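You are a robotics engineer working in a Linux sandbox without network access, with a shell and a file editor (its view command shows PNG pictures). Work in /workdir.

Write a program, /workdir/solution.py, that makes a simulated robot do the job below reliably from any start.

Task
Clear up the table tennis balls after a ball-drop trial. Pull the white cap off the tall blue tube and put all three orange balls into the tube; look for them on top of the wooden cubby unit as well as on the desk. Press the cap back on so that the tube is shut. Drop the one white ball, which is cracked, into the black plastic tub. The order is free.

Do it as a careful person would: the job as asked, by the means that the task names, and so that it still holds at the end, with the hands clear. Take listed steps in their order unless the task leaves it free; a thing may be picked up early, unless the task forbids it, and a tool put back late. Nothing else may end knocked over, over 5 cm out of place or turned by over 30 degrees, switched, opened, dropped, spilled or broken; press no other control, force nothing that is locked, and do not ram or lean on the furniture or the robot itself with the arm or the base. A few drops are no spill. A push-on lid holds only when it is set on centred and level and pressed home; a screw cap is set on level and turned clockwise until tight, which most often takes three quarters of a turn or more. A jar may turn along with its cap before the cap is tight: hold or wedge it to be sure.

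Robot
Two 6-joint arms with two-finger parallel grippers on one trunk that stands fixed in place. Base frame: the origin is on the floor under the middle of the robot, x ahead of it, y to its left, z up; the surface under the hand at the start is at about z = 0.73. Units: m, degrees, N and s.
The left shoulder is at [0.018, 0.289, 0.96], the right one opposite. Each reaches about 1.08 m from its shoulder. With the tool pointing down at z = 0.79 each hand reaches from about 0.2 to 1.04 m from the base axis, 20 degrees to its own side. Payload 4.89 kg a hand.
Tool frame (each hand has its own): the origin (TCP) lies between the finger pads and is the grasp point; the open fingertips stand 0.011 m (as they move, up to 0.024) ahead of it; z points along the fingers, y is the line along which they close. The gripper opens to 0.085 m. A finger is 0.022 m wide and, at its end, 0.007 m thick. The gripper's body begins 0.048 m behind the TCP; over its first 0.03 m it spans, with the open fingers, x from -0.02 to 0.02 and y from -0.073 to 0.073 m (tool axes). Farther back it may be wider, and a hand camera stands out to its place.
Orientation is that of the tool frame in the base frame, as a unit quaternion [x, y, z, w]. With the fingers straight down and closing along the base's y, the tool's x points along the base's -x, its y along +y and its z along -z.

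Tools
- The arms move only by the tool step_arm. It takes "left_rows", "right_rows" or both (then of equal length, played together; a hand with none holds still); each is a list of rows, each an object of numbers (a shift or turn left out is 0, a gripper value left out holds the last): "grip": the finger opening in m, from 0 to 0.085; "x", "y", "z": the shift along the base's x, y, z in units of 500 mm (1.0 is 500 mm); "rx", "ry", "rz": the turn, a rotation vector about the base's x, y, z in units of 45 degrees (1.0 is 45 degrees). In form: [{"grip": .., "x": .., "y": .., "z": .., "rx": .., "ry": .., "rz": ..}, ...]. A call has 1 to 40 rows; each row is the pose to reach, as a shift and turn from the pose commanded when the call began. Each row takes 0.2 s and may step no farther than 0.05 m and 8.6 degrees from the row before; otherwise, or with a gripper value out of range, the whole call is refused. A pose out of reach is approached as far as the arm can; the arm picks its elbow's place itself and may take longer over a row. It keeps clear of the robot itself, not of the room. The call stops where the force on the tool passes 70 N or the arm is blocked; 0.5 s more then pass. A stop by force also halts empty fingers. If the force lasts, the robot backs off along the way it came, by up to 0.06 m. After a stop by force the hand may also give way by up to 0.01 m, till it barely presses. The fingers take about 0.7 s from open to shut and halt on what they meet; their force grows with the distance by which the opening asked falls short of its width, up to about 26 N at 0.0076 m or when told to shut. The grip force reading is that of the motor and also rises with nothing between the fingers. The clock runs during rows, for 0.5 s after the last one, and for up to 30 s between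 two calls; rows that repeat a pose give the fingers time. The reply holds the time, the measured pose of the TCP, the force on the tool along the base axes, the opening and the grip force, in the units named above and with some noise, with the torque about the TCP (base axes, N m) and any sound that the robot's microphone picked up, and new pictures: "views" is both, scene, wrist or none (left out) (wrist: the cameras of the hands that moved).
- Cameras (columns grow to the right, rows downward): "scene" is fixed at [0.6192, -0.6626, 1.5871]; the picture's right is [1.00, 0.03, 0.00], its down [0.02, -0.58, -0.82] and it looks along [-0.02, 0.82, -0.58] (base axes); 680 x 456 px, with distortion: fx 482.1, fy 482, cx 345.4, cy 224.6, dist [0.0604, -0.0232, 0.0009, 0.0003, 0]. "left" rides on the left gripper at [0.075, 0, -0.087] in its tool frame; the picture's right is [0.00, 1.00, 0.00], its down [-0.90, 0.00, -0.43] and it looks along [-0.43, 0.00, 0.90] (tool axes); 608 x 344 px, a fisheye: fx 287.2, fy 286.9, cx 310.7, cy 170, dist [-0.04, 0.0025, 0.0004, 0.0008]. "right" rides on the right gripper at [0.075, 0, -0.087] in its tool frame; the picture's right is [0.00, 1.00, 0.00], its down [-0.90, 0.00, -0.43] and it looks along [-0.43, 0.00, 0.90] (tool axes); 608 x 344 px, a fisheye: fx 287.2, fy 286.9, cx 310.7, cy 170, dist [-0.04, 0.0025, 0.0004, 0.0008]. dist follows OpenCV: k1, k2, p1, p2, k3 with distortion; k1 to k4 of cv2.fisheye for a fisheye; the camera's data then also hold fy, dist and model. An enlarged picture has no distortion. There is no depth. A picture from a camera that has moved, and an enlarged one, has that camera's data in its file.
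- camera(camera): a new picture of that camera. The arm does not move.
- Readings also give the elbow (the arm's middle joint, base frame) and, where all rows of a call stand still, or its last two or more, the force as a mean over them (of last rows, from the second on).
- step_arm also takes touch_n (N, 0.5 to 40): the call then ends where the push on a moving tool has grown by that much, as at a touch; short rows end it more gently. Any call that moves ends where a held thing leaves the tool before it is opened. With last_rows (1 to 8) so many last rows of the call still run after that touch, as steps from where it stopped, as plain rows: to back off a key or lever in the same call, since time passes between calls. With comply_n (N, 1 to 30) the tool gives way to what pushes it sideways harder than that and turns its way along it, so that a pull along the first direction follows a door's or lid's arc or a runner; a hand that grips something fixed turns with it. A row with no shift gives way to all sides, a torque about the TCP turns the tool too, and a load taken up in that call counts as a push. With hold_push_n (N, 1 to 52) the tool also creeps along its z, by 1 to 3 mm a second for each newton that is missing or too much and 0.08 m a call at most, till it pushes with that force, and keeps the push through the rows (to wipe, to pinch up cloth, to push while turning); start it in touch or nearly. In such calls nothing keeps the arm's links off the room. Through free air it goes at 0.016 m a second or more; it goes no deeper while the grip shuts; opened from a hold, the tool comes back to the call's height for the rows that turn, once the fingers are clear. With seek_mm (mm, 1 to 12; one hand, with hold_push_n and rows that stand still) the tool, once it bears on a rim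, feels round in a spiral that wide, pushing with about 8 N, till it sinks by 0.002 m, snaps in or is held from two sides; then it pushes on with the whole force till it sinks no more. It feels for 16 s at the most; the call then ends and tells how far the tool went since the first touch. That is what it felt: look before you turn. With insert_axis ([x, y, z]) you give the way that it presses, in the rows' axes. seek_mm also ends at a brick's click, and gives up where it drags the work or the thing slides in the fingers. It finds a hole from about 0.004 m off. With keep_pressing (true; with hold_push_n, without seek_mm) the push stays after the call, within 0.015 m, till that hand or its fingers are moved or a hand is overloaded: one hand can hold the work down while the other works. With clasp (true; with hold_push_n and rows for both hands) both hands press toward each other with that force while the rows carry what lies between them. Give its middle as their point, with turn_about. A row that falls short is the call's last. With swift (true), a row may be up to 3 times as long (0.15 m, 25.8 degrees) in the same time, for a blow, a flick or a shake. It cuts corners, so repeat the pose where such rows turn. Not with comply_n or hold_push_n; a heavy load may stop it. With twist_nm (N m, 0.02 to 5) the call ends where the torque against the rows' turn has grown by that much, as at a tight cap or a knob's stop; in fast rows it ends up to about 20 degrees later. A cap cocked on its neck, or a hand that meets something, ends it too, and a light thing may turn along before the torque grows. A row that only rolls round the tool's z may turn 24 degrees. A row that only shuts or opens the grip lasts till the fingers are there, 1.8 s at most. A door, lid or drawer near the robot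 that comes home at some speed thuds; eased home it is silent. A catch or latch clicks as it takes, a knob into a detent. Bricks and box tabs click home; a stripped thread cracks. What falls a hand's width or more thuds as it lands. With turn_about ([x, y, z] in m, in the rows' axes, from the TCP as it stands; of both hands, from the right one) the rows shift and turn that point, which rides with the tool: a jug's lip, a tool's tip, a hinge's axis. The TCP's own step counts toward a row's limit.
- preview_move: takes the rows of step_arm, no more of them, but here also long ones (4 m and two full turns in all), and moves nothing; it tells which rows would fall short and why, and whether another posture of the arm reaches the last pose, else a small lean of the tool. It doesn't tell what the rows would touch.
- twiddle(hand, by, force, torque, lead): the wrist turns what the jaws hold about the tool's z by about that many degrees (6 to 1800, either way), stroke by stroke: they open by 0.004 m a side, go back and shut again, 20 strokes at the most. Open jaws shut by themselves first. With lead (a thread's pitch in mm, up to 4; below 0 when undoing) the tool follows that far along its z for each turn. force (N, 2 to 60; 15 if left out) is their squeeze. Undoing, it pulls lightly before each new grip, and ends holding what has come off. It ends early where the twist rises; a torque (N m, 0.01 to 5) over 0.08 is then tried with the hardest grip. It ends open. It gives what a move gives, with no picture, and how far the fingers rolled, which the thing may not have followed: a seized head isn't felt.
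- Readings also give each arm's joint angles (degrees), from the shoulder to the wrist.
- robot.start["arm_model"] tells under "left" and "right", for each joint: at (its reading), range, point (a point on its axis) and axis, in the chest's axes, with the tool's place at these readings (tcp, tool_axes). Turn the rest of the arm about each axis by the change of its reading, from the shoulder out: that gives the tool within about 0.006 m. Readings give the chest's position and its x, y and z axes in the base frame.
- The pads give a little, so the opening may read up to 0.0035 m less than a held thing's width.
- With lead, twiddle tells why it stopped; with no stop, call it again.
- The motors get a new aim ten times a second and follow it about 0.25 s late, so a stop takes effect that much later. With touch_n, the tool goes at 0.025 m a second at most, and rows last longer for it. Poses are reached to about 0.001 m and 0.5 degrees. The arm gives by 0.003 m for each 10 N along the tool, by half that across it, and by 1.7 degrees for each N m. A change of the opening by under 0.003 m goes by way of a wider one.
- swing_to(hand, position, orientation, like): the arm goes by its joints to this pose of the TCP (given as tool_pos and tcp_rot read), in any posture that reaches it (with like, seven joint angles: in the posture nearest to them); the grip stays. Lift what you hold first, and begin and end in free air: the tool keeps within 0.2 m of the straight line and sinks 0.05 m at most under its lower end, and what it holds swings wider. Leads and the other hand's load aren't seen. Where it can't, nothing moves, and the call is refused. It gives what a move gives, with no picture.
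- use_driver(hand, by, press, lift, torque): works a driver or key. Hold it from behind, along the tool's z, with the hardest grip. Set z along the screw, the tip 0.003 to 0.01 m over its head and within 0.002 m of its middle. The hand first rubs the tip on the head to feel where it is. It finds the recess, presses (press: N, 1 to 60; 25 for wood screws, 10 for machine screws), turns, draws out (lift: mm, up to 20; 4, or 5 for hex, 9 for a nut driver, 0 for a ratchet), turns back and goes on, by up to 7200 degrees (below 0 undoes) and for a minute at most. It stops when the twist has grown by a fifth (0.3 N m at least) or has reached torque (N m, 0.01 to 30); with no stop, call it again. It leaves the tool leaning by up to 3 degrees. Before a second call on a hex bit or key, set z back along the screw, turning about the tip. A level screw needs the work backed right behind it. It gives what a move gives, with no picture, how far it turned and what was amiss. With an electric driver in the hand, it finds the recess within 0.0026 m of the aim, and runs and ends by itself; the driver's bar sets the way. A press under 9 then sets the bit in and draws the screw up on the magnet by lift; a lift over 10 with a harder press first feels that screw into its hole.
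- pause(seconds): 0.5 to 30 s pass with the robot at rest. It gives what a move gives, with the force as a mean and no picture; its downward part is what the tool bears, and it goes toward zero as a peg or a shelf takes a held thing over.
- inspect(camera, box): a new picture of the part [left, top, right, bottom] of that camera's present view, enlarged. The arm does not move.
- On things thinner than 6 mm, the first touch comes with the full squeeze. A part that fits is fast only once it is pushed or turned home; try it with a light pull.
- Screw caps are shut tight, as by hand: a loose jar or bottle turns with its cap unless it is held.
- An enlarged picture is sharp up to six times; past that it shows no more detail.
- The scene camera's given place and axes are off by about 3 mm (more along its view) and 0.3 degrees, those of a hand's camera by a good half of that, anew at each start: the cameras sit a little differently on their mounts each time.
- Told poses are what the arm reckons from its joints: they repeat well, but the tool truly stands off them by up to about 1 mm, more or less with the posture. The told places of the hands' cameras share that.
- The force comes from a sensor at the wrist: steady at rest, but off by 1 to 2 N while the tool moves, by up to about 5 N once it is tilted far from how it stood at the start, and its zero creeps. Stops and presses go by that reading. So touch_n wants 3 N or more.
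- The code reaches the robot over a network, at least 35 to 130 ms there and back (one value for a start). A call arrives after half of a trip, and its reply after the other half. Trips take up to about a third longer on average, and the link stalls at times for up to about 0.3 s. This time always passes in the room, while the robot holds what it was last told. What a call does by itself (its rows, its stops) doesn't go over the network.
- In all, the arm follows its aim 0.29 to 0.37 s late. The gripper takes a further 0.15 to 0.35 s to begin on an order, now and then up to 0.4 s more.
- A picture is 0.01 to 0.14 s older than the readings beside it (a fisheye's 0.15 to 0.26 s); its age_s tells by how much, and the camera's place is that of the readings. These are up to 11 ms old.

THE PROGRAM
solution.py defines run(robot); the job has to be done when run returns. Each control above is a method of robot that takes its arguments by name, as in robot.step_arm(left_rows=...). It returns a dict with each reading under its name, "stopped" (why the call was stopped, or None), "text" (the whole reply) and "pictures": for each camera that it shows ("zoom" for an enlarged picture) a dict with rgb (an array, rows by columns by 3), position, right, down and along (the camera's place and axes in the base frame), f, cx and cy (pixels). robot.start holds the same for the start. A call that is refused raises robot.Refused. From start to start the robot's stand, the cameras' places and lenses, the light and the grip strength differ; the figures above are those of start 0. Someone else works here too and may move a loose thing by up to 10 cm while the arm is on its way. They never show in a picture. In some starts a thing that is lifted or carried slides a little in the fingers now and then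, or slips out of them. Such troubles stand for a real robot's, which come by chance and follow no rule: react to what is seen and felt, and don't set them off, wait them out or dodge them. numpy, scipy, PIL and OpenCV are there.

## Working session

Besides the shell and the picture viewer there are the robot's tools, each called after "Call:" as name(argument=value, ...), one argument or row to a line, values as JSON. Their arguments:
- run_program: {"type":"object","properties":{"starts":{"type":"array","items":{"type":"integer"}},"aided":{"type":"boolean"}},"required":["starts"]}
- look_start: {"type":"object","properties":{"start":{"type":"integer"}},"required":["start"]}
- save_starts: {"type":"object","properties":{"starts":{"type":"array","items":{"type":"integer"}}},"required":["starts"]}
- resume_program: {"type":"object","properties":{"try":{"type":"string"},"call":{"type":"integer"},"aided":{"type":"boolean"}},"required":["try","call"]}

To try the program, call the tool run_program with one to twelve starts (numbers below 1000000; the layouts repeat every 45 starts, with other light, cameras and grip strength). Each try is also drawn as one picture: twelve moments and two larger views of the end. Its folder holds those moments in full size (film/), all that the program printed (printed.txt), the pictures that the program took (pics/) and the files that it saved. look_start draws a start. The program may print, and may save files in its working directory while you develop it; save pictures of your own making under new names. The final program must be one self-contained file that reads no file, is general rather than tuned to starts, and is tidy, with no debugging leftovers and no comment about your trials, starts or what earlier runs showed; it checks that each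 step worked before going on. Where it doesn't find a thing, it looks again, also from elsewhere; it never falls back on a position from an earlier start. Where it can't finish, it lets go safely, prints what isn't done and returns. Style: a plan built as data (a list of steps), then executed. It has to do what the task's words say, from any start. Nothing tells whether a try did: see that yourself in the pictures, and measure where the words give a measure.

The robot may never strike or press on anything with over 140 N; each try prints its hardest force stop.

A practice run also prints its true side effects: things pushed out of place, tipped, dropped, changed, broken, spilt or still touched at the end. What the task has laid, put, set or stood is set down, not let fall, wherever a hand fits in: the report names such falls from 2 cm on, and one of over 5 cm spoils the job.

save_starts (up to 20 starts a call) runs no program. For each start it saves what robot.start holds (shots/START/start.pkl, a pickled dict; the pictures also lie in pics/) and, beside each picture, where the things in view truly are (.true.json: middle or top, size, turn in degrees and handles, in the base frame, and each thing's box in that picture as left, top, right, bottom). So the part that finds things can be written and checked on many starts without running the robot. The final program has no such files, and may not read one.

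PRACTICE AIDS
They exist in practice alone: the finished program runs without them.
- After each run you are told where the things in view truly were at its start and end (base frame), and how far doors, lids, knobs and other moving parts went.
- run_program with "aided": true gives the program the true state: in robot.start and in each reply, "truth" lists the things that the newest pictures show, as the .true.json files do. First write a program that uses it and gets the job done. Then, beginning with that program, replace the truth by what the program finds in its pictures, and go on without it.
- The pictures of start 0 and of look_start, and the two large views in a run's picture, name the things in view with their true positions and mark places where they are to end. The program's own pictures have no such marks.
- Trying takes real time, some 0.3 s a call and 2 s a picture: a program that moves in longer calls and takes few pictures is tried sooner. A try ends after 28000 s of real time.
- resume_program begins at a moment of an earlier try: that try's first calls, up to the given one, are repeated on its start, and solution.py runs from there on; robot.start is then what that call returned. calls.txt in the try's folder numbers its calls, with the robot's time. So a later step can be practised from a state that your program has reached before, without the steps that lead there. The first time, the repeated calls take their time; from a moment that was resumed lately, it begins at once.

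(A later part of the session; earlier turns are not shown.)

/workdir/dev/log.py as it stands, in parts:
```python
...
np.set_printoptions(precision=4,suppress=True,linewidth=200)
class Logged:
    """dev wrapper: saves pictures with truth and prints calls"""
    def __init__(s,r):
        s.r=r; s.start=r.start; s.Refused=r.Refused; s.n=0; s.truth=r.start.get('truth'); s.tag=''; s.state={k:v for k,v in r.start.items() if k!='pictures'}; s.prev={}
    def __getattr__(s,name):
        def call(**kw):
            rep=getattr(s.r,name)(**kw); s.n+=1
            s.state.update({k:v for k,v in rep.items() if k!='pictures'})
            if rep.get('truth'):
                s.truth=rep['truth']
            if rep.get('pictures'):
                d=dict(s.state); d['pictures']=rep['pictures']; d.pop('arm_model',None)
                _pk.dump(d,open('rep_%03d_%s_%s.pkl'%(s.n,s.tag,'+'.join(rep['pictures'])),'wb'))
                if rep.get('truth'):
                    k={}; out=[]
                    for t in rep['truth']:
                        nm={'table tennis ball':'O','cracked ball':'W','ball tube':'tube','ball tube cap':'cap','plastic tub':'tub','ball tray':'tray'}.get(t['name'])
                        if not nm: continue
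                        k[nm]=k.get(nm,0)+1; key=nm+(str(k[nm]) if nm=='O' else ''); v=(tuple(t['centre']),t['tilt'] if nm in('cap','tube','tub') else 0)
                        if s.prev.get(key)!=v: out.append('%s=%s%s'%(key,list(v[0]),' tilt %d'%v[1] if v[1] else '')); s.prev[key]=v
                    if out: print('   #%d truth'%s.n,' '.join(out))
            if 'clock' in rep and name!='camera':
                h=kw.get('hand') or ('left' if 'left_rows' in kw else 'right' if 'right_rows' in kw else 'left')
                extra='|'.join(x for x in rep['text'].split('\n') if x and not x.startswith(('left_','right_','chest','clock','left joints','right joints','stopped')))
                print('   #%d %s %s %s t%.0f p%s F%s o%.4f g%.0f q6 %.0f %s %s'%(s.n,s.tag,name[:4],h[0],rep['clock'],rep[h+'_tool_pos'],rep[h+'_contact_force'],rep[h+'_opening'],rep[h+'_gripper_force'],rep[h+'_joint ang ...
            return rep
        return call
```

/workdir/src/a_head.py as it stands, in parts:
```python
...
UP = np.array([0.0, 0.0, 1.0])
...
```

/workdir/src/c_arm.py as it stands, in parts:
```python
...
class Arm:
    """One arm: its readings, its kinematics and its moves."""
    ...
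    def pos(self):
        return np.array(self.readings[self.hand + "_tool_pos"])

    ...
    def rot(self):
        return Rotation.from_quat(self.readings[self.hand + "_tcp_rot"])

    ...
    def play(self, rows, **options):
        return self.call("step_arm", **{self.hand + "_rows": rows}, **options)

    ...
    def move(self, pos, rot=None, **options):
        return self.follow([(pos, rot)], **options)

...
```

Call:
run_program(
  starts=[2,4,5,6,7,8,9,10],
  aided=true,
)

```text
start 2: the program ran to its end; ended at 136 s after 123 calls; force stops 0; side effects: none; picture: runs/006_start2/film.png
truly, at the start (base frame, m): ball tube middle [0.5, -0.12, 0.797], turned -180.0 degrees; table tennis ball middle [0.942, 0.13, 1.046], turned 44.0 degrees; table tennis ball middle [0.57, 0.085, 0.754], turned -15.0 degrees; table tennis ball middle [0.585, 0.02, 0.754], turned 179.0 degrees; cracked ball middle [0.646, 0.003, 0.751], turned -83.0 degrees; plastic tub middle [0.817, 0.212, 0.956], turned -180.0 degrees; ball tube cap middle [0.5, -0.12, 0.868], turned -180.0 degrees
truly, at the end (base frame, m): ball tube middle [0.5, -0.12, 0.797], turned 180.0 degrees; cracked ball middle [0.83, 0.21, 0.908], turned -29.0 degrees; plastic tub middle [0.817, 0.212, 0.956], turned 180.0 degrees; ball tube cap middle [0.5, -0.12, 0.868], turned -176.0 degrees; usb stick middle [0.586, -0.125, 0.734], turned -110.0 degrees; gamepad plug middle [0.673, -0.361, 0.742], turned 13.0 degrees; ball tray middle [0.611, 0.07, 0.746], turned -180.0 degrees; round laptop jack middle [0.792, -0.336, 0.742], turned 13.0 degrees
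truly, parts that move: space bar slides from 0 (shut) to 1 (open) mm: -0 at the start, -0 to -0 on the way, -0 at the end
5 bup step l t107 p[0.501, -0.1201, 0.9301] F[-0.3, -0.1, 0.4] o0.0397 g41 q6 -8  
   #96 truth O1=[0.501, -0.12, 0.922]
   #97 overtube step l t109 p[0.501, -0.12, 0.8912] F[0.0, -0.1, 0.6] o0.0397 g41 q6 -8  
   #98 truth O1=[0.502, -0.12, 0.883]
   #99 attube step l t111 p[0.501, -0.12, 0.8912] F[-0.1, -0.1, 0.3] o0.0499 g0 q6 -8  
   #100 attube step l t112 p[0.5515, -0.1749, 0.9299] F[0.1, 0.0, 0.1] o0.0499 g0 q6 -7  
   #101 truth O1=[0.501, -0.122, 0.834] O3=[0.501, -0.12, 0.794]
   #102 peek step l t114 p[0.4209, 0.0502, 0.92] F[0.0, -0.4, 0.3] o0.0853 g0 q6 -17  
   #103 truth tube=[0.501, -0.12, 0.798] O1=[0.501, -0.121, 0.834] O2=[0.501, -0.121, 0.754] O3=[0.5, -0.119, 0.794]
   #104 tocap step l t116 p[0.4214, 0.0498, 0.8109] F[0.0, -0.4, 0.6] o0.0853 g0 q6 -17  
   #105 truth O1=[0.501, -0.122, 0.834] O2=[0.501, -0.122, 0.754] O3=[0.501, -0.119, 0.794]
   #106 tocap2 step l t117 p[0.4206, 0.0504, 0.7808] F[-0.3, 0.1, 0.2] o0.0853 g0 q6 -17  
   #107 tocap2 step l t119 p[0.4213, 0.0493, 0.7546] F[-0.1, 0.1, 0.2] o0.0853 g0 q6 -17  
   #108 tocap2 step l t121 p[0.4213, 0.0493, 0.7547] F[0.0, 0.4, 0.3] o0.0561 g44 q6 -17  
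   #109 truth O2=[0.501, -0.121, 0.754]
   #110 capheld2 step l t124 p[0.5007, -0.1198, 0.8994] F[0.3, 0.6, 0.1] o0.0561 g44 q6 -8  
   #111 capheld2 step l t124 p[0.5009, -0.1202, 0.8953] F[0.2, 0.1, 0.4] o0.0561 g44 q6 -8  
   #112 truth O1=[0.501, -0.121, 0.834] O3=[0.5, -0.119, 0.794] cap=[0.5, -0.12, 0.882]
   #114 capover step l t127 p[0.5011, -0.1202, 0.8828] F[0.2, -0.3, 1.2] o0.0561 g44 q6 -8 STOP stopped in row 9 (left hand): the force on the tool changed by as much as was asked; the commanded pose now li 
   #115 truth cap=[0.501, -0.12, 0.869]
   #116 captouch step l t129 p[0.5012, -0.1207, 0.8813] F[-3.5, 1.1, 20.0] o0.0561 g45 q6 -8  heard: snap
   #117 truth tube=[0.501, -0.12, 0.797] O1=[0.501, -0.122, 0.834] O3=[0.501, -0.119, 0.794] cap=[0.501, -0.121, 0.868]
   #118 pressed step l t131 p[0.501, -0.1204, 0.8815] F[0.0, 0.0, 0.3] o0.0853 g0 q6 -8  
   #119 pressed step l t133 p[0.5015, -0.1192, 0.9711] F[0.0, 0.0, 0.0] o0.0853 g0 q6 -8  
   #120 truth tube=[0.501, -0.12, 0.798] O1=[0.501, -0.121, 0.834] cap=[0.501, -0.12, 0.868]
   #121 shut step r t134 p[0.5004, -0.1201, 0.8153] F[0.7, -1.0, 2.4] o0.0853 g0 q6 0  
   #122 shut step r t136 p[0.4337, -0.1802, 0.8146] F[1.5, -0.6, 2.1] o0.0853 g0 q6 0  
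   #123 truth tube=[0.5, -0.12, 0.797] O1=[0.5, -0.121, 0.834] O3=[0.5, -0.119, 0.794] cap=[0.5, -0.12, 0.868]

start 4: the program ran to its end; ended at 147 s after 123 calls; force stops 0; side effects: none; picture: runs/006_start4/film.png
truly, at the start (base frame, m): ball tube middle [0.5, -0.07, 0.797], turned 180.0 degrees; table tennis ball middle [0.942, 0.18, 1.046], turned 44.0 degrees; table tennis ball middle [0.57, 0.135, 0.754], turned -15.0 degrees; table tennis ball middle [0.585, 0.07, 0.754], turned 179.0 degrees; cracked ball middle [0.646, 0.053, 0.751], turned -83.0 degrees; plastic tub middle [0.817, 0.262, 0.956], turned 180.0 degrees; ball tube cap middle [0.5, -0.07, 0.868], turned 180.0 degrees
truly, at the end (base frame, m): ball tube middle [0.501, -0.07, 0.797], turned -180.0 degrees; cracked ball middle [0.819, 0.201, 0.91], turned 11.0 degrees; plastic tub middle [0.817, 0.262, 0.956], turned 180.0 degrees; ball tube cap middle [0.501, -0.07, 0.868], turned 180.0 degrees; usb stick middle [0.586, -0.075, 0.734], turned -110.0 degrees; gamepad plug middle [0.673, -0.311, 0.742], turned 13.0 degrees; ball tray middle [0.61, 0.12, 0.746], turned -180.0 degrees; round laptop jack middle [0.792, -0.286, 0.742], turned 13.0 degrees
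truly, parts that move: glue gun trigger slides from 0 (shut) to 7 (open) mm: -0 at the start, -0 to -0 on the way, -0 at the end; glue gun power button slides from 0 (shut) to 2 (open) mm: -0 at the start, -0 to -0 on the way, -0 at the end; space bar slides from 0 (shut) to 1 (open) mm: -0 at the start, -0 to -0 on the way, -0 at the end
5, -0.0698, 0.9307] F[-0.2, -0.1, 0.8] o0.0395 g26 q6 -7  
   #96 truth O1=[0.499, -0.07, 0.924]
   #97 overtube step l t118 p[0.5006, -0.0701, 0.8903] F[-0.6, 0.1, 0.2] o0.0395 g25 q6 -7  
   #98 truth O1=[0.5, -0.07, 0.884]
   #99 attube step l t121 p[0.5006, -0.0701, 0.8905] F[-0.4, 0.0, 0.3] o0.0501 g0 q6 -7  
   #100 attube step l t122 p[0.5538, -0.1218, 0.9302] F[-0.4, 0.2, 0.1] o0.0501 g0 q6 -6  
   #101 truth O1=[0.499, -0.07, 0.834]
   #102 peek step l t124 p[0.4205, 0.1, 0.9201] F[-0.4, 0.0, 0.2] o0.0848 g0 q6 -18  
   #103 truth tube=[0.5, -0.07, 0.798] O1=[0.499, -0.069, 0.834] O3=[0.501, -0.07, 0.794]
   #104 tocap step l t126 p[0.4193, 0.0993, 0.811] F[0.1, 0.4, 0.2] o0.0848 g0 q6 -18  
   #105 truth tube=[0.501, -0.07, 0.798] O1=[0.499, -0.07, 0.834] O3=[0.502, -0.07, 0.794]
   #106 tocap2 step l t127 p[0.421, 0.1006, 0.7807] F[0.3, 0.1, 0.3] o0.0848 g0 q6 -18  
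   #107 tocap2 step l t129 p[0.4197, 0.1006, 0.7533] F[-0.1, 0.1, 0.3] o0.0848 g0 q6 -18  
   #108 tocap2 step l t130 p[0.4199, 0.1004, 0.7534] F[0.0, -0.2, 0.4] o0.0563 g26 q6 -18  
   #110 capheld2 step l t133 p[0.4997, -0.0709, 0.8995] F[-0.1, -0.1, 0.1] o0.0563 g26 q6 -7  
   #111 capheld2 step l t134 p[0.4999, -0.0696, 0.8954] F[-0.2, 0.1, 0.0] o0.0563 g26 q6 -7  
   #112 truth O1=[0.499, -0.069, 0.834] O3=[0.501, -0.07, 0.794] cap=[0.5, -0.07, 0.883]
   #113 truth O3=[0.502, -0.07, 0.794]
   #114 capover step l t137 p[0.5007, -0.0694, 0.8815] F[-0.4, 0.4, 1.5] o0.0563 g27 q6 -7 STOP stopped in row 11 (left hand): the force on the tool changed by as much as was asked; the commanded pose now l 
   #115 truth O3=[0.501, -0.07, 0.794] cap=[0.501, -0.07, 0.869]
   #116 captouch step l t140 p[0.5004, -0.0702, 0.8798] F[-2.0, 3.7, 19.1] o0.0563 g27 q6 -7  heard: snap
   #117 truth tube=[0.501, -0.07, 0.797] O1=[0.5, -0.07, 0.834] O2=[0.5, -0.07, 0.754] O3=[0.502, -0.071, 0.794] cap=[0.501, -0.071, 0.868]
   #118 pressed step l t142 p[0.5001, -0.0697, 0.88] F[-0.2, -0.1, 0.0] o0.0851 g0 q6 -7  
   #119 pressed step l t144 p[0.5003, -0.0697, 0.9709] F[0.3, 0.5, -0.2] o0.0851 g0 q6 -7  
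   #120 truth tube=[0.5, -0.07, 0.798] O1=[0.499, -0.069, 0.834] O2=[0.5, -0.069, 0.754] O3=[0.501, -0.07, 0.794] cap=[0.5, -0.07, 0.868]
   #121 shut step r t146 p[0.5006, -0.0693, 0.8154] F[2.5, 0.0, -0.3] o0.0848 g0 q6 -0  
   #122 shut step r t147 p[0.4383, -0.1352, 0.8145] F[2.7, 0.3, -0.7] o0.0848 g0 q6 -0  
   #123 truth tube=[0.501, -0.07, 0.797] O1=[0.499, -0.07, 0.834] cap=[0.501, -0.07, 0.868]

start 5: the program ran to its end; ended at 135 s after 123 calls; force stops 0; side effects: none; picture: runs/006_start5/film.png
truly, at the start (base frame, m): ball tube middle [0.5, -0.12, 0.797], turned 180.0 degrees; table tennis ball middle [0.942, 0.13, 1.046], turned 44.0 degrees; table tennis ball middle [0.57, 0.085, 0.754], turned -15.0 degrees; table tennis ball middle [0.585, 0.02, 0.754], turned 179.0 degrees; cracked ball middle [0.646, 0.003, 0.751], turned -83.0 degrees; plastic tub middle [0.817, 0.212, 0.956], turned 180.0 degrees; ball tube cap middle [0.5, -0.12, 0.868], turned 180.0 degrees
truly, at the end (base frame, m): ball tube middle [0.501, -0.121, 0.797], turned 180.0 degrees; cracked ball middle [0.828, 0.21, 0.908], turned -31.0 degrees; plastic tub middle [0.817, 0.212, 0.956], turned 180.0 degrees; ball tube cap middle [0.501, -0.121, 0.868], turned 180.0 degrees; usb stick middle [0.586, -0.125, 0.734], turned -110.0 degrees; gamepad plug middle [0.673, -0.361, 0.742], turned 13.0 degrees; ball tray middle [0.611, 0.07, 0.746], turned -180.0 degrees; round laptop jack middle [0.792, -0.336, 0.742], turned 13.0 degrees
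truly, parts that move: space bar slides from 0 (shut) to 1 (open) mm: -0 at the start, -0 to -0 on the way, -0 at the end
tep l t100 p[0.9363, 0.1299, 1.1039] F[-0.4, 2.0, -0.1] o0.0398 g15 q6 -163  
   #94 truth O1=[0.942, 0.13, 1.096]
   #95 bup step l t106 p[0.5006, -0.1213, 0.9308] F[-0.8, -0.2, 1.0] o0.0398 g15 q6 -8  
   #96 truth O1=[0.501, -0.123, 0.92]
   #97 overtube step l t108 p[0.5015, -0.1208, 0.8905] F[-0.1, 0.6, 0.0] o0.0398 g16 q6 -8  
   #98 truth O1=[0.502, -0.122, 0.88]
   #99 attube step l t110 p[0.5015, -0.1208, 0.8905] F[0.0, 0.3, 0.5] o0.0503 g0 q6 -8  
   #100 attube step l t111 p[0.5515, -0.1767, 0.9307] F[-0.3, 0.5, 0.6] o0.0503 g0 q6 -7  
   #101 truth O1=[0.502, -0.121, 0.834] O2=[0.502, -0.122, 0.754] O3=[0.5, -0.12, 0.794]
   #102 peek step l t113 p[0.4206, 0.0491, 0.9194] F[0.4, 0.0, 0.3] o0.0850 g0 q6 -17  
   #103 truth tube=[0.501, -0.12, 0.798] O1=[0.502, -0.12, 0.834] O2=[0.501, -0.121, 0.754]
   #104 tocap step l t114 p[0.4199, 0.0494, 0.8107] F[-0.1, 0.2, 0.7] o0.0850 g0 q6 -17  
   #105 truth tube=[0.501, -0.121, 0.798] O1=[0.502, -0.121, 0.834]
   #106 tocap2 step l t116 p[0.4205, 0.0489, 0.7812] F[0.1, 0.9, 0.7] o0.0850 g0 q6 -17  
   #107 tocap2 step l t117 p[0.4195, 0.0494, 0.754] F[-0.8, 0.3, 0.7] o0.0850 g0 q6 -17  
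   #108 tocap2 step l t120 p[0.4195, 0.0494, 0.7541] F[-0.2, 0.7, 0.9] o0.0566 g25 q6 -17  
   #110 capheld2 step l t122 p[0.5008, -0.1219, 0.9002] F[-0.1, 0.2, 0.6] o0.0566 g25 q6 -8  
   #111 capheld2 step l t123 p[0.5014, -0.1204, 0.8952] F[0.3, 0.1, 0.8] o0.0566 g26 q6 -8  
   #112 truth cap=[0.501, -0.121, 0.882]
   #114 capover step l t126 p[0.5011, -0.1209, 0.8821] F[0.5, 0.2, 1.7] o0.0566 g25 q6 -8 STOP stopped in row 10 (left hand): the force on the tool changed by as much as was asked; the commanded pose now l 
   #115 truth O2=[0.502, -0.121, 0.754] cap=[0.501, -0.121, 0.869]
   #116 captouch step l t128 p[0.5021, -0.1214, 0.8749] F[-0.9, 1.1, 14.4] o0.0566 g25 q6 -8  heard: snap
   #117 truth tube=[0.501, -0.121, 0.797] O2=[0.502, -0.122, 0.754] O3=[0.5, -0.121, 0.794] cap=[0.501, -0.121, 0.868]
   #118 pressed step l t130 p[0.502, -0.1213, 0.875] F[0.1, 0.4, 0.2] o0.0850 g0 q6 -8  
   #119 pressed step l t131 p[0.5002, -0.1203, 0.9727] F[0.0, 0.1, 0.3] o0.0850 g0 q6 -8  
   #120 truth tube=[0.501, -0.121, 0.798] O2=[0.501, -0.121, 0.754] O3=[0.5, -0.12, 0.794]
   #121 shut step r t133 p[0.5007, -0.1197, 0.8152] F[-0.1, -1.4, -2.8] o0.0850 g0 q6 -0  
   #122 shut step r t135 p[0.4334, -0.1807, 0.8152] F[-0.1, -1.0, -2.5] o0.0850 g0 q6 -0  
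   #123 truth tube=[0.501, -0.121, 0.797] O2=[0.502, -0.121, 0.754]

start 6: the program ran to its end; ended at 136 s after 123 calls; force stops 0; side effects: none; picture: runs/006_start6/film.png
truly, at the start (base frame, m): ball tube middle [0.55, -0.12, 0.797], turned 180.0 degrees; table tennis ball middle [0.992, 0.13, 1.046], turned 44.0 degrees; table tennis ball middle [0.62, 0.085, 0.754], turned -15.0 degrees; table tennis ball middle [0.635, 0.02, 0.754], turned 179.0 degrees; cracked ball middle [0.696, 0.003, 0.751], turned -83.0 degrees; plastic tub middle [0.867, 0.212, 0.956], turned 180.0 degrees; ball tube cap middle [0.55, -0.12, 0.868], turned 180.0 degrees
truly, at the end (base frame, m): ball tube middle [0.549, -0.119, 0.797], turned -179.0 degrees; cracked ball middle [0.879, 0.216, 0.908], turned -30.0 degrees; plastic tub middle [0.867, 0.212, 0.956], turned 180.0 degrees; ball tube cap middle [0.549, -0.119, 0.868], turned -180.0 degrees; usb stick middle [0.636, -0.125, 0.734], turned -110.0 degrees; gamepad plug middle [0.723, -0.361, 0.742], turned 13.0 degrees; ball tray middle [0.661, 0.07, 0.746], turned -180.0 degrees; round laptop jack middle [0.842, -0.336, 0.742], turned 13.0 degrees
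truly, parts that move: glue gun trigger slides from 0 (shut) to 7 (open) mm: -0 at the start, -0 to -0 on the way, -0 at the end; space bar slides from 0 (shut) to 1 (open) mm: -0 at the start, -0 to -0 on the way, -0 at the end
[0.549, -0.12, 0.794]
   #93 bheld step l t101 p[0.9856, 0.1293, 1.1037] F[-0.2, -1.5, -1.7] o0.0396 g14 q6 -163  
   #94 truth O1=[0.991, 0.13, 1.095] O2=[0.549, -0.118, 0.754]
   #95 bup step l t108 p[0.5494, -0.1187, 0.9307] F[0.5, 0.5, -0.3] o0.0396 g13 q6 -13  
   #96 truth O1=[0.55, -0.119, 0.92]
   #97 overtube step l t109 p[0.5489, -0.1195, 0.89] F[0.3, 0.1, -0.2] o0.0396 g13 q6 -13  
   #98 truth O1=[0.549, -0.12, 0.88]
   #99 attube step l t111 p[0.5489, -0.1195, 0.8902] F[0.5, 0.0, -0.3] o0.0504 g0 q6 -13  
   #100 attube step l t112 p[0.5962, -0.1766, 0.9309] F[0.2, 0.5, -0.4] o0.0504 g0 q6 -12  
   #101 truth tube=[0.549, -0.12, 0.798] O1=[0.549, -0.118, 0.834] O3=[0.55, -0.121, 0.794]
   #102 peek step l t114 p[0.4696, 0.0509, 0.9195] F[0.7, 0.2, -0.5] o0.0851 g0 q6 -22  
   #103 truth tube=[0.549, -0.119, 0.798] O3=[0.55, -0.12, 0.794]
   #104 tocap step l t116 p[0.4695, 0.0512, 0.811] F[0.9, 0.0, 0.2] o0.0851 g0 q6 -22  
   #106 tocap2 step l t116 p[0.4704, 0.0508, 0.7814] F[0.6, 0.2, -0.3] o0.0851 g0 q6 -23  
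   #107 tocap2 step l t118 p[0.4705, 0.0509, 0.7532] F[0.2, 0.3, -0.2] o0.0851 g0 q6 -23  
   #108 tocap2 step l t120 p[0.4697, 0.0507, 0.7532] F[0.5, 0.3, 0.2] o0.0559 g22 q6 -22  
   #110 capheld2 step l t123 p[0.5491, -0.1192, 0.9003] F[0.5, 0.1, -0.1] o0.0559 g23 q6 -13  
   #111 capheld2 step l t124 p[0.5491, -0.1185, 0.8946] F[0.8, 0.3, 0.1] o0.0559 g22 q6 -13  
   #112 truth tube=[0.549, -0.119, 0.797] cap=[0.549, -0.119, 0.882]
   #114 capover step l t126 p[0.5495, -0.1189, 0.8813] F[0.1, 0.2, 1.3] o0.0559 g23 q6 -13 STOP stopped in row 10 (left hand): the force on the tool changed by as much as was asked; the commanded pose now l 
   #115 truth cap=[0.55, -0.119, 0.869]
   #116 captouch step l t129 p[0.5498, -0.1196, 0.8797] F[-2.6, 3.1, 19.9] o0.0559 g23 q6 -13  heard: snap
   #117 truth tube=[0.55, -0.12, 0.797] O1=[0.549, -0.119, 0.834] O3=[0.55, -0.121, 0.794] cap=[0.55, -0.12, 0.868]
   #118 pressed step l t131 p[0.5494, -0.1192, 0.8799] F[0.7, 0.2, 0.1] o0.0851 g0 q6 -13  
   #119 pressed step l t132 p[0.5488, -0.119, 0.9696] F[0.5, 0.7, -0.9] o0.0851 g0 q6 -13  
   #120 truth tube=[0.549, -0.119, 0.798] O1=[0.549, -0.118, 0.834] O3=[0.55, -0.12, 0.794] cap=[0.549, -0.119, 0.868]
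   #121 shut step r t134 p[0.5506, -0.1196, 0.8151] F[-3.7, -1.9, 2.2] o0.0851 g0 q6 0  
   #122 shut step r t136 p[0.4804, -0.177, 0.8148] F[-3.8, -1.9, 2.2] o0.0851 g0 q6 0  
   #123 truth tube=[0.549, -0.119, 0.797] O3=[0.549, -0.12, 0.794]

start 7: the program ran to its end; ended at 142 s after 123 calls; force stops 0; side effects: none; picture: runs/006_start7/film.png
truly, at the start (base frame, m): ball tube middle [0.5, -0.07, 0.797], turned 180.0 degrees; table tennis ball middle [0.942, 0.18, 1.046], turned 44.0 degrees; table tennis ball middle [0.57, 0.135, 0.754], turned -15.0 degrees; table tennis ball middle [0.585, 0.07, 0.754], turned 179.0 degrees; cracked ball middle [0.646, 0.053, 0.751], turned -83.0 degrees; plastic tub middle [0.817, 0.262, 0.956], turned 180.0 degrees; ball tube cap middle [0.5, -0.07, 0.868], turned 180.0 degrees
truly, at the end (base frame, m): ball tube middle [0.5, -0.07, 0.797], turned 180.0 degrees; cracked ball middle [0.831, 0.265, 0.908], turned -28.0 degrees; plastic tub middle [0.817, 0.262, 0.956], turned 180.0 degrees; ball tube cap middle [0.5, -0.07, 0.868], turned 177.0 degrees; usb stick middle [0.586, -0.075, 0.734], turned -110.0 degrees; gamepad plug middle [0.673, -0.311, 0.742], turned 13.0 degrees; ball tray middle [0.611, 0.119, 0.746], turned -180.0 degrees; round laptop jack middle [0.792, -0.286, 0.742], turned 13.0 degrees
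truly, parts that move: glue gun power button slides from 0 (shut) to 2 (open) mm: -0 at the start, -0 to -0 on the way, -0 at the end; space bar slides from 0 (shut) to 1 (open) mm: -0 at the start, -0 to -0 on the way, -0 at the end
3  
   #92 truth O1=[0.942, 0.181, 1.046] O2=[0.499, -0.07, 0.754]
   #93 bheld step l t106 p[0.9366, 0.1788, 1.1034] F[-1.2, -0.2, -0.8] o0.0396 g28 q6 -163  
   #94 truth O1=[0.942, 0.181, 1.095]
   #95 bup step l t112 p[0.5003, -0.0691, 0.9295] F[-0.2, -0.3, -0.5] o0.0396 g28 q6 -7  
   #96 truth O1=[0.501, -0.069, 0.92]
   #97 overtube step l t114 p[0.4995, -0.0703, 0.8909] F[-0.1, -0.5, -0.4] o0.0396 g28 q6 -7  
   #98 truth O1=[0.5, -0.07, 0.882]
   #99 attube step l t116 p[0.4996, -0.0704, 0.8911] F[0.0, -0.6, -0.5] o0.0500 g0 q6 -7  
   #100 attube step l t117 p[0.5545, -0.1219, 0.931] F[-0.5, -0.5, -0.4] o0.0500 g0 q6 -6  
   #101 truth tube=[0.5, -0.071, 0.798] O1=[0.499, -0.071, 0.834] O2=[0.499, -0.071, 0.754]
   #102 peek step l t119 p[0.4191, 0.1005, 0.9192] F[-0.2, -0.4, -0.3] o0.0848 g0 q6 -18  
   #103 truth tube=[0.5, -0.07, 0.798] O1=[0.499, -0.07, 0.834] O2=[0.499, -0.07, 0.754]
   #104 tocap step l t121 p[0.4205, 0.1007, 0.8109] F[0.0, -0.3, -0.3] o0.0848 g0 q6 -18  
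   #106 tocap2 step l t122 p[0.4201, 0.1009, 0.7814] F[-0.1, -0.8, -0.3] o0.0848 g0 q6 -18  
   #107 tocap2 step l t124 p[0.4203, 0.1012, 0.7534] F[0.3, -0.6, -0.3] o0.0848 g0 q6 -18  
   #108 tocap2 step l t125 p[0.4202, 0.1012, 0.7535] F[0.4, -0.5, 0.0] o0.0564 g30 q6 -18  
   #110 capheld2 step l t128 p[0.4998, -0.0704, 0.8998] F[0.3, -0.4, -0.4] o0.0560 g29 q6 -7  
   #111 capheld2 step l t129 p[0.5003, -0.0692, 0.8952] F[0.3, -0.5, -1.0] o0.0560 g29 q6 -7  
   #112 truth cap=[0.501, -0.069, 0.882]
   #114 capover step l t132 p[0.4998, -0.0702, 0.8826] F[-0.2, -1.0, 0.1] o0.0560 g29 q6 -7 STOP stopped in row 10 (left hand): the force on the tool changed by as much as was asked; the commanded pose now l 
   #115 truth cap=[0.5, -0.07, 0.869] tilt 1
   #116 captouch step l t135 p[0.5003, -0.0707, 0.8812] F[-4.3, 1.2, 18.7] o0.0560 g29 q6 -7  heard: snap
   #117 truth tube=[0.5, -0.07, 0.797] O1=[0.5, -0.071, 0.834] O3=[0.502, -0.07, 0.794] cap=[0.501, -0.07, 0.868]
   #118 pressed step l t137 p[0.4997, -0.0703, 0.8814] F[0.3, -0.5, -0.5] o0.0848 g0 q6 -7  
   #119 pressed step l t139 p[0.5003, -0.0698, 0.971] F[0.6, -0.7, -0.6] o0.0848 g0 q6 -7  
   #120 truth tube=[0.5, -0.07, 0.798] O1=[0.499, -0.07, 0.834] O3=[0.501, -0.07, 0.794] cap=[0.5, -0.07, 0.868]
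   #121 shut step r t140 p[0.5003, -0.0704, 0.815] F[-0.6, -0.6, 3.3] o0.0848 g0 q6 0  
   #122 shut step r t142 p[0.4376, -0.1349, 0.8152] F[-0.4, -0.1, 3.8] o0.0848 g0 q6 -0  
   #123 truth tube=[0.5, -0.07, 0.797]

start 8: the program ran to its end; ended at 140 s after 123 calls; force stops 0; side effects: none; picture: runs/006_start8/film.png
truly, at the start (base frame, m): ball tube middle [0.5, -0.12, 0.797], turned 180.0 degrees; table tennis ball middle [0.942, 0.13, 1.046], turned 44.0 degrees; table tennis ball middle [0.57, 0.085, 0.754], turned -15.0 degrees; table tennis ball middle [0.585, 0.02, 0.754], turned 179.0 degrees; cracked ball middle [0.646, 0.003, 0.751], turned -83.0 degrees; plastic tub middle [0.817, 0.212, 0.956], turned 180.0 degrees; ball tube cap middle [0.5, -0.12, 0.868], turned 180.0 degrees
truly, at the end (base frame, m): ball tube middle [0.499, -0.119, 0.797], turned -180.0 degrees; cracked ball middle [0.83, 0.21, 0.908], turned -28.0 degrees; plastic tub middle [0.817, 0.212, 0.956], turned 180.0 degrees; ball tube cap middle [0.499, -0.119, 0.868], turned -179.0 degrees; usb stick middle [0.586, -0.125, 0.734], turned -110.0 degrees; gamepad plug middle [0.673, -0.361, 0.742], turned 13.0 degrees; ball tray middle [0.611, 0.07, 0.746], turned -180.0 degrees; round laptop jack middle [0.792, -0.336, 0.742], turned 13.0 degrees
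truly, parts that move: space bar slides from 0 (shut) to 1 (open) mm: -0 at the start, -0 to -0 on the way, -0 at the end
 b60 step l t100 p[0.9362, 0.1294, 1.0537] F[-0.1, 0.4, 0.0] o0.0525 g0 q6 -164  
   #91 b60 step l t102 p[0.9361, 0.1292, 1.0538] F[-0.4, 0.9, 0.1] o0.0395 g37 q6 -164  
   #93 bheld step l t104 p[0.9363, 0.1293, 1.1031] F[-0.7, 0.2, -0.4] o0.0395 g36 q6 -164  
   #94 truth O1=[0.942, 0.13, 1.095]
   #95 bup step l t110 p[0.5001, -0.1194, 0.9306] F[-0.8, 0.0, 0.5] o0.0395 g37 q6 -8  
   #96 truth O1=[0.5, -0.12, 0.92]
   #97 overtube step l t112 p[0.4996, -0.1205, 0.8904] F[-0.1, -0.3, 0.5] o0.0395 g36 q6 -8  
   #98 truth O1=[0.5, -0.121, 0.88]
   #99 attube step l t114 p[0.4997, -0.1205, 0.8905] F[-0.3, -0.3, 0.8] o0.0504 g0 q6 -8  
   #100 attube step l t115 p[0.551, -0.1751, 0.93] F[-0.1, 0.0, 0.3] o0.0504 g0 q6 -7  
   #101 truth O1=[0.501, -0.12, 0.834]
   #102 peek step l t117 p[0.4195, 0.0499, 0.9201] F[0.0, 0.3, 1.1] o0.0853 g0 q6 -17  
   #103 truth O2=[0.5, -0.12, 0.754]
   #104 tocap step l t119 p[0.4199, 0.0512, 0.8115] F[-0.1, -0.2, -0.2] o0.0853 g0 q6 -17  
   #105 truth O2=[0.501, -0.12, 0.754]
   #106 tocap2 step l t120 p[0.4201, 0.0508, 0.7805] F[-0.4, 0.0, 0.1] o0.0853 g0 q6 -17  
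   #107 tocap2 step l t122 p[0.4201, 0.0508, 0.7548] F[-0.1, 0.0, 0.2] o0.0853 g0 q6 -17  
   #108 tocap2 step l t124 p[0.42, 0.0508, 0.7549] F[-0.1, 0.6, 0.0] o0.0564 g39 q6 -17  
   #110 capheld2 step l t126 p[0.5, -0.12, 0.8993] F[-0.1, 0.3, 0.0] o0.0564 g39 q6 -8  
   #111 capheld2 step l t127 p[0.4999, -0.1198, 0.8951] F[-0.2, 0.0, -0.2] o0.0564 g38 q6 -8  
   #112 truth cap=[0.5, -0.12, 0.881]
   #114 capover step l t130 p[0.5, -0.1198, 0.8839] F[-0.4, 0.4, 1.3] o0.0564 g38 q6 -8 STOP stopped in row 9 (left hand): the force on the tool changed by as much as was asked; the commanded pose now li 
   #115 truth cap=[0.5, -0.12, 0.869]
   #116 captouch step l t132 p[0.5003, -0.1201, 0.8826] F[-2.8, 2.6, 18.5] o0.0564 g39 q6 -8  heard: snap
   #117 truth tube=[0.5, -0.12, 0.797] O1=[0.501, -0.121, 0.834] cap=[0.5, -0.12, 0.868]
   #118 pressed step l t135 p[0.5, -0.1199, 0.8829] F[-0.2, 0.1, -0.4] o0.0848 g0 q6 -8  
   #119 pressed step l t136 p[0.5001, -0.1201, 0.9704] F[0.1, -0.1, -0.2] o0.0848 g0 q6 -8  
   #120 truth tube=[0.5, -0.12, 0.798] O1=[0.501, -0.12, 0.834] O2=[0.5, -0.12, 0.754]
   #121 shut step r t138 p[0.4999, -0.1197, 0.8158] F[4.0, -0.5, -3.4] o0.0853 g0 q6 0  
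   #122 shut step r t140 p[0.4337, -0.1807, 0.815] F[4.5, 0.2, -3.5] o0.0853 g0 q6 0  
   #123 truth tube=[0.499, -0.119, 0.797] O3=[0.498, -0.119, 0.794] cap=[0.499, -0.119, 0.868]

start 9: the program ran to its end; ended at 147 s after 123 calls; force stops 0; side effects: none; picture: runs/006_start9/film.png
truly, at the start (base frame, m): ball tube middle [0.55, -0.12, 0.797], turned 180.0 degrees; table tennis ball middle [0.992, 0.13, 1.046], turned 44.0 degrees; table tennis ball middle [0.62, 0.085, 0.754], turned -15.0 degrees; table tennis ball middle [0.635, 0.02, 0.754], turned 179.0 degrees; cracked ball middle [0.696, 0.003, 0.751], turned -83.0 degrees; plastic tub middle [0.867, 0.212, 0.956], turned 180.0 degrees; ball tube cap middle [0.55, -0.12, 0.868], turned 180.0 degrees
truly, at the end (base frame, m): ball tube middle [0.55, -0.12, 0.797], turned -180.0 degrees; plastic tub middle [0.867, 0.212, 0.956], turned 180.0 degrees; ball tube cap middle [0.55, -0.12, 0.868], turned -180.0 degrees; usb stick middle [0.636, -0.125, 0.734], turned -110.0 degrees; gamepad plug middle [0.723, -0.361, 0.742], turned 13.0 degrees; ball tray middle [0.661, 0.07, 0.746], turned -180.0 degrees; round laptop jack middle [0.842, -0.336, 0.742], turned 13.0 degrees
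truly, parts that move: space bar slides from 0 (shut) to 1 (open) mm: -0 at the start, -0 to -0 on the way, -0 at the end
1] o0.0397 g35 q6 -164  
   #94 truth O1=[0.992, 0.13, 1.096] O2=[0.549, -0.121, 0.754]
   #95 bup step l t116 p[0.5497, -0.1204, 0.9298] F[-0.1, -0.1, 0.6] o0.0397 g35 q6 -13  
   #96 truth O1=[0.549, -0.12, 0.92] O2=[0.55, -0.121, 0.754] O3=[0.551, -0.119, 0.794]
   #97 overtube step l t118 p[0.5502, -0.1195, 0.8913] F[0.1, -0.1, 0.6] o0.0397 g35 q6 -13  
   #98 truth O1=[0.55, -0.119, 0.882] O2=[0.549, -0.121, 0.754] O3=[0.55, -0.119, 0.794]
   #99 attube step l t119 p[0.5502, -0.1195, 0.8915] F[-0.1, 0.2, 0.4] o0.0505 g0 q6 -13  
   #100 attube step l t121 p[0.5971, -0.178, 0.9293] F[-0.3, 0.2, -0.2] o0.0505 g0 q6 -12  
   #101 truth O1=[0.549, -0.12, 0.834] O2=[0.549, -0.12, 0.754] O3=[0.551, -0.119, 0.794]
   #102 peek step l t123 p[0.4701, 0.0504, 0.9208] F[0.5, -0.1, 0.4] o0.0853 g0 q6 -23  
   #104 tocap step l t124 p[0.4715, 0.0498, 0.8109] F[0.2, -0.4, 0.7] o0.0853 g0 q6 -22  
   #105 truth O3=[0.551, -0.12, 0.794]
   #106 tocap2 step l t126 p[0.4709, 0.0498, 0.7805] F[0.3, 0.1, 0.6] o0.0853 g0 q6 -23  
   #107 tocap2 step l t128 p[0.4711, 0.0496, 0.7539] F[0.0, -0.2, 0.5] o0.0853 g0 q6 -23  
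   #108 tocap2 step l t130 p[0.471, 0.0496, 0.754] F[-0.2, -0.1, 0.6] o0.0560 g36 q6 -22  
   #110 capheld2 step l t133 p[0.5496, -0.1198, 0.8996] F[0.0, -0.4, 0.8] o0.0560 g36 q6 -14  
   #111 capheld2 step l t134 p[0.5507, -0.1193, 0.8951] F[-0.2, -0.1, 0.6] o0.0560 g36 q6 -13  
   #112 truth O3=[0.551, -0.119, 0.794] cap=[0.55, -0.119, 0.882] tilt 1
   #114 capover step l t137 p[0.55, -0.1205, 0.8822] F[0.3, -0.2, 1.6] o0.0560 g37 q6 -13 STOP stopped in row 10 (left hand): the force on the tool changed by as much as was asked; the commanded pose now l 
   #115 truth tube=[0.55, -0.12, 0.797] cap=[0.55, -0.12, 0.869] tilt 1
   #116 captouch step l t139 p[0.5505, -0.1205, 0.8806] F[-2.3, 3.3, 17.5] o0.0560 g37 q6 -13  heard: snap
   #117 truth O1=[0.549, -0.121, 0.834] O2=[0.549, -0.121, 0.754] O3=[0.551, -0.12, 0.794] cap=[0.55, -0.12, 0.868]
   #118 pressed step l t142 p[0.5503, -0.1201, 0.8807] F[-0.3, 0.3, 0.3] o0.0847 g0 q6 -13  
   #119 pressed step l t143 p[0.5498, -0.1203, 0.9706] F[0.2, -0.4, -0.3] o0.0847 g0 q6 -14  
   #120 truth tube=[0.55, -0.12, 0.798] O1=[0.549, -0.12, 0.834] O2=[0.549, -0.12, 0.754] O3=[0.551, -0.119, 0.794]
   #121 shut step r t145 p[0.5499, -0.1196, 0.8151] F[-1.5, -2.9, 0.9] o0.0853 g0 q6 0  
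   #122 shut step r t147 p[0.4802, -0.1767, 0.8154] F[-1.1, -2.8, 1.2] o0.0853 g0 q6 -0  
   #123 truth tube=[0.55, -0.12, 0.797]

start 10: the program ran to its end; ended at 135 s after 123 calls; force stops 0; side effects: none; picture: runs/006_start10/film.png
truly, at the start (base frame, m): ball tube middle [0.5, -0.07, 0.797], turned 180.0 degrees; table tennis ball middle [0.942, 0.18, 1.046], turned 44.0 degrees; table tennis ball middle [0.57, 0.135, 0.754], turned -15.0 degrees; table tennis ball middle [0.585, 0.07, 0.754], turned 179.0 degrees; cracked ball middle [0.646, 0.053, 0.751], turned -83.0 degrees; plastic tub middle [0.817, 0.262, 0.956], turned 180.0 degrees
truly, at the end (base frame, m): ball tube middle [0.5, -0.07, 0.797], turned 180.0 degrees; plastic tub middle [0.817, 0.262, 0.956], turned 180.0 degrees; ball tube cap middle [0.5, -0.07, 0.868], turned -180.0 degrees; usb stick middle [0.586, -0.075, 0.734], turned -110.0 degrees; gamepad plug middle [0.673, -0.311, 0.742], turned 13.0 degrees; ball tray middle [0.611, 0.12, 0.746], turned -180.0 degrees; round laptop jack middle [0.792, -0.286, 0.742], turned 13.0 degrees
truly, parts that move: glue gun trigger slides from 0 (shut) to 7 (open) mm: -0 at the start, -0 to -0 on the way, -0 at the end; glue gun power button slides from 0 (shut) to 2 (open) mm: -0 at the start, -0 to -0 on the way, -0 at the end; space bar slides from 0 (shut) to 1 (open) mm: -0 at the start, -0 to -0 on the way, -0 at the end
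5] F[-0.9, 2.8, 0.7] o0.0524 g0 q6 -163  
   #89 b60 step l t96 p[0.919, 0.1754, 1.0792] F[-0.5, 1.4, 0.2] o0.0524 g0 q6 -163  
   #90 b60 step l t98 p[0.9368, 0.1797, 1.0536] F[-0.1, 2.6, 1.3] o0.0524 g0 q6 -164  
   #91 b60 step l t99 p[0.9373, 0.1796, 1.054] F[0.1, 2.1, 0.8] o0.0396 g36 q6 -164  
   #93 bheld step l t101 p[0.9371, 0.1794, 1.1038] F[-0.9, 3.1, 0.3] o0.0396 g37 q6 -164  
   #94 truth O1=[0.942, 0.18, 1.095]
   #95 bup step l t107 p[0.4997, -0.0701, 0.9298] F[-0.4, 0.1, 0.6] o0.0396 g36 q6 -7  
   #96 truth O1=[0.5, -0.071, 0.92]
   #97 overtube step l t109 p[0.5001, -0.07, 0.8912] F[0.4, 0.5, 0.2] o0.0396 g36 q6 -7  
   #98 truth O1=[0.501, -0.071, 0.881]
   #99 attube step l t110 p[0.5001, -0.07, 0.8912] F[-0.7, 0.4, 0.2] o0.0503 g0 q6 -7  
   #100 attube step l t111 p[0.5546, -0.1208, 0.9299] F[-0.2, 0.8, 0.0] o0.0503 g0 q6 -7  
   #101 truth O1=[0.501, -0.069, 0.834]
   #102 peek step l t113 p[0.4196, 0.0997, 0.9201] F[0.2, 0.6, 0.3] o0.0852 g0 q6 -18  
   #104 tocap step l t115 p[0.4203, 0.1, 0.8106] F[0.3, 0.9, 0.2] o0.0852 g0 q6 -18  
   #106 tocap2 step l t116 p[0.4203, 0.0999, 0.7817] F[0.3, 0.6, 0.7] o0.0852 g0 q6 -18  
   #107 tocap2 step l t118 p[0.4199, 0.0997, 0.7525] F[0.0, 0.3, 0.4] o0.0852 g0 q6 -18  
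   #108 tocap2 step l t120 p[0.4199, 0.0995, 0.7528] F[0.9, 0.9, 0.7] o0.0564 g42 q6 -18  
   #110 capheld2 step l t122 p[0.4994, -0.0698, 0.8994] F[0.1, 0.5, -0.2] o0.0564 g42 q6 -7  
   #111 capheld2 step l t123 p[0.5005, -0.0695, 0.8951] F[0.0, 1.0, -0.1] o0.0564 g42 q6 -7  
   #112 truth cap=[0.5, -0.07, 0.884]
   #114 capover step l t126 p[0.5002, -0.0705, 0.8809] F[-0.7, 1.6, 1.1] o0.0564 g42 q6 -7 STOP stopped in row 11 (left hand): the force on the tool changed by as much as was asked; the commanded pose now l 
   #115 truth cap=[0.5, -0.07, 0.869]
   #116 captouch step l t129 p[0.5004, -0.0705, 0.8794] F[-1.4, 4.1, 17.3] o0.0564 g42 q6 -7  heard: snap
   #117 truth tube=[0.5, -0.07, 0.797] O1=[0.501, -0.07, 0.834] cap=[0.5, -0.071, 0.868]
   #118 pressed step l t131 p[0.5001, -0.0701, 0.8796] F[-0.1, 1.1, 0.2] o0.0852 g0 q6 -7  
   #119 pressed step l t132 p[0.5, -0.0701, 0.9718] F[-0.3, 0.5, -1.0] o0.0852 g0 q6 -7  
   #120 truth tube=[0.5, -0.07, 0.798] O1=[0.501, -0.069, 0.834] cap=[0.5, -0.07, 0.868]
   #121 shut step r t134 p[0.4998, -0.0702, 0.8155] F[-2.9, -0.4, 0.5] o0.0852 g0 q6 0  
   #122 shut step r t135 p[0.438, -0.1348, 0.8146] F[-1.5, 0.0, 0.2] o0.0852 g0 q6 -0  
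   #123 truth tube=[0.5, -0.07, 0.797]
```

```bash
cd /workdir; cat > dev/dist.py <<'E'
import pickle,glob,sys,numpy as np
for d in sys.argv[1:]:
    out=[]
    for f in sorted(glob.glob(d+'/rep_*.pkl')):
        r=pickle.load(open(f,'rb')); tag=f.split('_')[-2]
        if tag in('b160','b60','tocap','tocap2','pre','high','overtub'):
            for t in r['truth']:
                pass
        if tag in('bup','overtube','overtub','carry','capover','pulled') and 'left' in f.split('_')[-1]:
            from scipy.spatial.transform import Rotation as R
            p=np.array(r['left_tool_pos']); Rm=R.from_quat(r['left_tcp_rot'])
            t=min(r['truth'],key=lambda t:np.linalg.norm(np.array(t['centre'])-p))
            out.append(tag[:5]+':'+','.join('%d'%round(v) for v in 1000*Rm.inv().apply(np.array(t['centre'])-p)))
    print(d[-8:],' '.join(out))
E
python3 dev/dist.py runs/005_start3 runs/006_*; grep -h -o 'heard: .*' runs/006_*/printed.txt | sort | uniq -c; grep -h STOP runs/006_*/printed.txt | awk '{print $2}' | sort | uniq -c; du -sh runs; df -h . | tail -1
```

```text
5_start3 bup:0,0,10 overt:-1,1,10 pulle:0,0,13 carry:0,0,12 bup:0,0,10 overt:0,0,11 bup:0,0,10 overt:0,0,11 bup:0,0,10 overt:0,0,10 capov:-1,0,12
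_start10 bup:0,0,9 overt:0,1,10 pulle:0,1,12 carry:0,0,12 bup:1,0,10 overt:0,0,11 bup:-1,0,10 overt:-1,1,11 bup:-1,0,10 overt:-1,0,10 capov:0,-1,11
6_start2 bup:0,0,9 overt:0,0,10 pulle:0,0,13 carry:0,0,13 bup:0,0,10 overt:0,0,10 bup:-1,0,10 overt:-1,-1,10 bup:-1,0,11 overt:0,0,8 capov:1,-1,13
6_start4 bup:0,0,9 overt:0,-1,9 pulle:0,0,12 carry:1,0,12 bup:1,0,10 overt:0,0,5 bup:0,0,10 overt:0,-1,10 bup:0,0,10 overt:0,0,7 capov:0,0,12
6_start5 bup:-1,0,10 overt:0,-1,10 pulle:1,-1,13 carry:1,0,13 bup:0,-1,9 overt:0,-1,9 bup:-1,0,10 overt:0,-1,10 bup:0,1,10 overt:-2,-1,11 capov:0,-1,13
6_start6 bup:-1,0,11 overt:-1,0,11 pulle:0,0,12 carry:0,0,12 bup:0,0,10 overt:0,0,10 bup:0,0,10 overt:-1,0,10 bup:-1,0,10 overt:-1,0,11 capov:0,0,13
6_start7 bup:-1,1,10 overt:-1,1,10 pulle:1,0,13 carry:1,0,13 bup:-1,0,10 overt:0,0,10 bup:1,1,10 overt:0,1,5 bup:0,-1,10 overt:0,1,10 capov:0,1,13
6_start8 bup:-1,1,10 overt:-1,0,11 pulle:1,0,13 carry:1,0,13 bup:-1,0,11 overt:0,0,10 bup:0,0,10 overt:0,-1,10 bup:0,0,10 overt:0,-1,11 capov:0,0,14
6_start9 bup:0,0,10 overt:0,0,9 pulle:0,0,13 carry:0,0,12 bup:-1,0,11 overt:0,0,11 bup:-1,0,10 overt:-2,0,10 bup:1,0,9 overt:1,0,10 capov:1,0,13
      8 heard: pop
      8 heard: snap
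     11 heard: thud
      8 capover
      8 carry
545M	runs
/dev/vda        252G  2.0G   80G   3% /
```

```bash
cd /workdir; grep -h thud runs/006_start2/printed.txt runs/006_start4/printed.txt | cut -c1-120; python3 - <<'E'
s=open('/workdir/dev/log.py').read()
s=s.replace("class Logged:","_log=open('log.txt','w')\ndef dev(*a):\n    print(*a,file=_log,flush=True)\nclass Logged:").replace("if out: print(","if out: dev(").replace("                print('   #%d %s %s","                dev('   #%d %s %s")
open('/workdir/dev/log.py','w').write(s)
E
cat > dev/e4.py <<'E'
def run(robot):
    robot=Logged(robot); robot.state.update(robot.pause(seconds=0.5)); rd=dict(robot.state)
    robot.start=dict(robot.start); robot.start['arm_model']=_MODEL; robot.start['chest position']=[0,0,0.96]
    L=Arm(robot,'left',rd); Rr=Arm(robot,'right',rd)
    lf=L.rot; c=np.array([0.5010,-0.1203,0.897])
    def tru():
        robot.camera(camera='right'); T={t['name']:t for t in robot.truth}
        cap=np.array(T['ball tube cap']['centre']); tube=np.array(T['ball tube']['centre'])
        return 'd%s tilt %s/%s inhand %s'%(np.round(1000*lf.inv().apply(cap-tube)),T['ball tube cap']['tilt'],T['ball tube']['tilt'],np.round(1000*L.rot.inv().apply(cap-L.pos)))
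    for dx,dy,tilt in [(1.5,0,0),(3,0,0),(0,3,0),(-3,0,0),(0,0,3),(0,0,6),(4.5,0,0),(0,-4.5,0),(6,0,0)]:
        robot.tag='t'; r=lf*Rotation.from_euler('y',tilt,degrees=True)
        p=c+lf.apply([dx/1000,dy/1000,0])+lf.apply([0,0,0.02])-r.apply([0,0,0.02])
        L.move(p,r); L.move(p,r); a=tru()
        L.move(p-0.024*UP,stride=0.002,touch_n=4); z=L.pos[2]; b=tru()
        rep=L.play([{}]*8,hold_push_n=15); snap='snap' in rep['text']; z2=L.pos[2]; f=L.force; cc=tru()
        rep=L.play([{'z':0.004*i/0.5} for i in range(1,7)]); pop='pop' in rep['text']
        print((dx,dy,tilt),a,'| touch %.4f'%z,b[:14],'| snap',snap,'%.4f'%z2,f,cc,'pop',pop)
E
python3 - <<'E'
import pickle
m=pickle.load(open('/workdir/shots/2/start.pkl','rb'))['arm_model']
open('/workdir/dev/model.py','w').write('_MODEL=%r\n'%m)
E
cat src/a_head.py src/c_arm.py dev/log.py dev/model.py dev/e4.py > solution.py
```

```text
   #63 attube step l t70 p[0.5008, -0.1204, 0.8906] F[0.0, 0.4, 0.4] o0.0499 g0 q6 -8  heard: thud
   #63 attube step l t76 p[0.5002, -0.0699, 0.8909] F[-0.1, 0.2, 0.4] o0.0501 g0 q6 -7  heard: thud
   #80 attube step l t94 p[0.5006, -0.0697, 0.8917] F[-0.5, 0.0, 0.3] o0.0501 g0 q6 -7  heard: thud
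```

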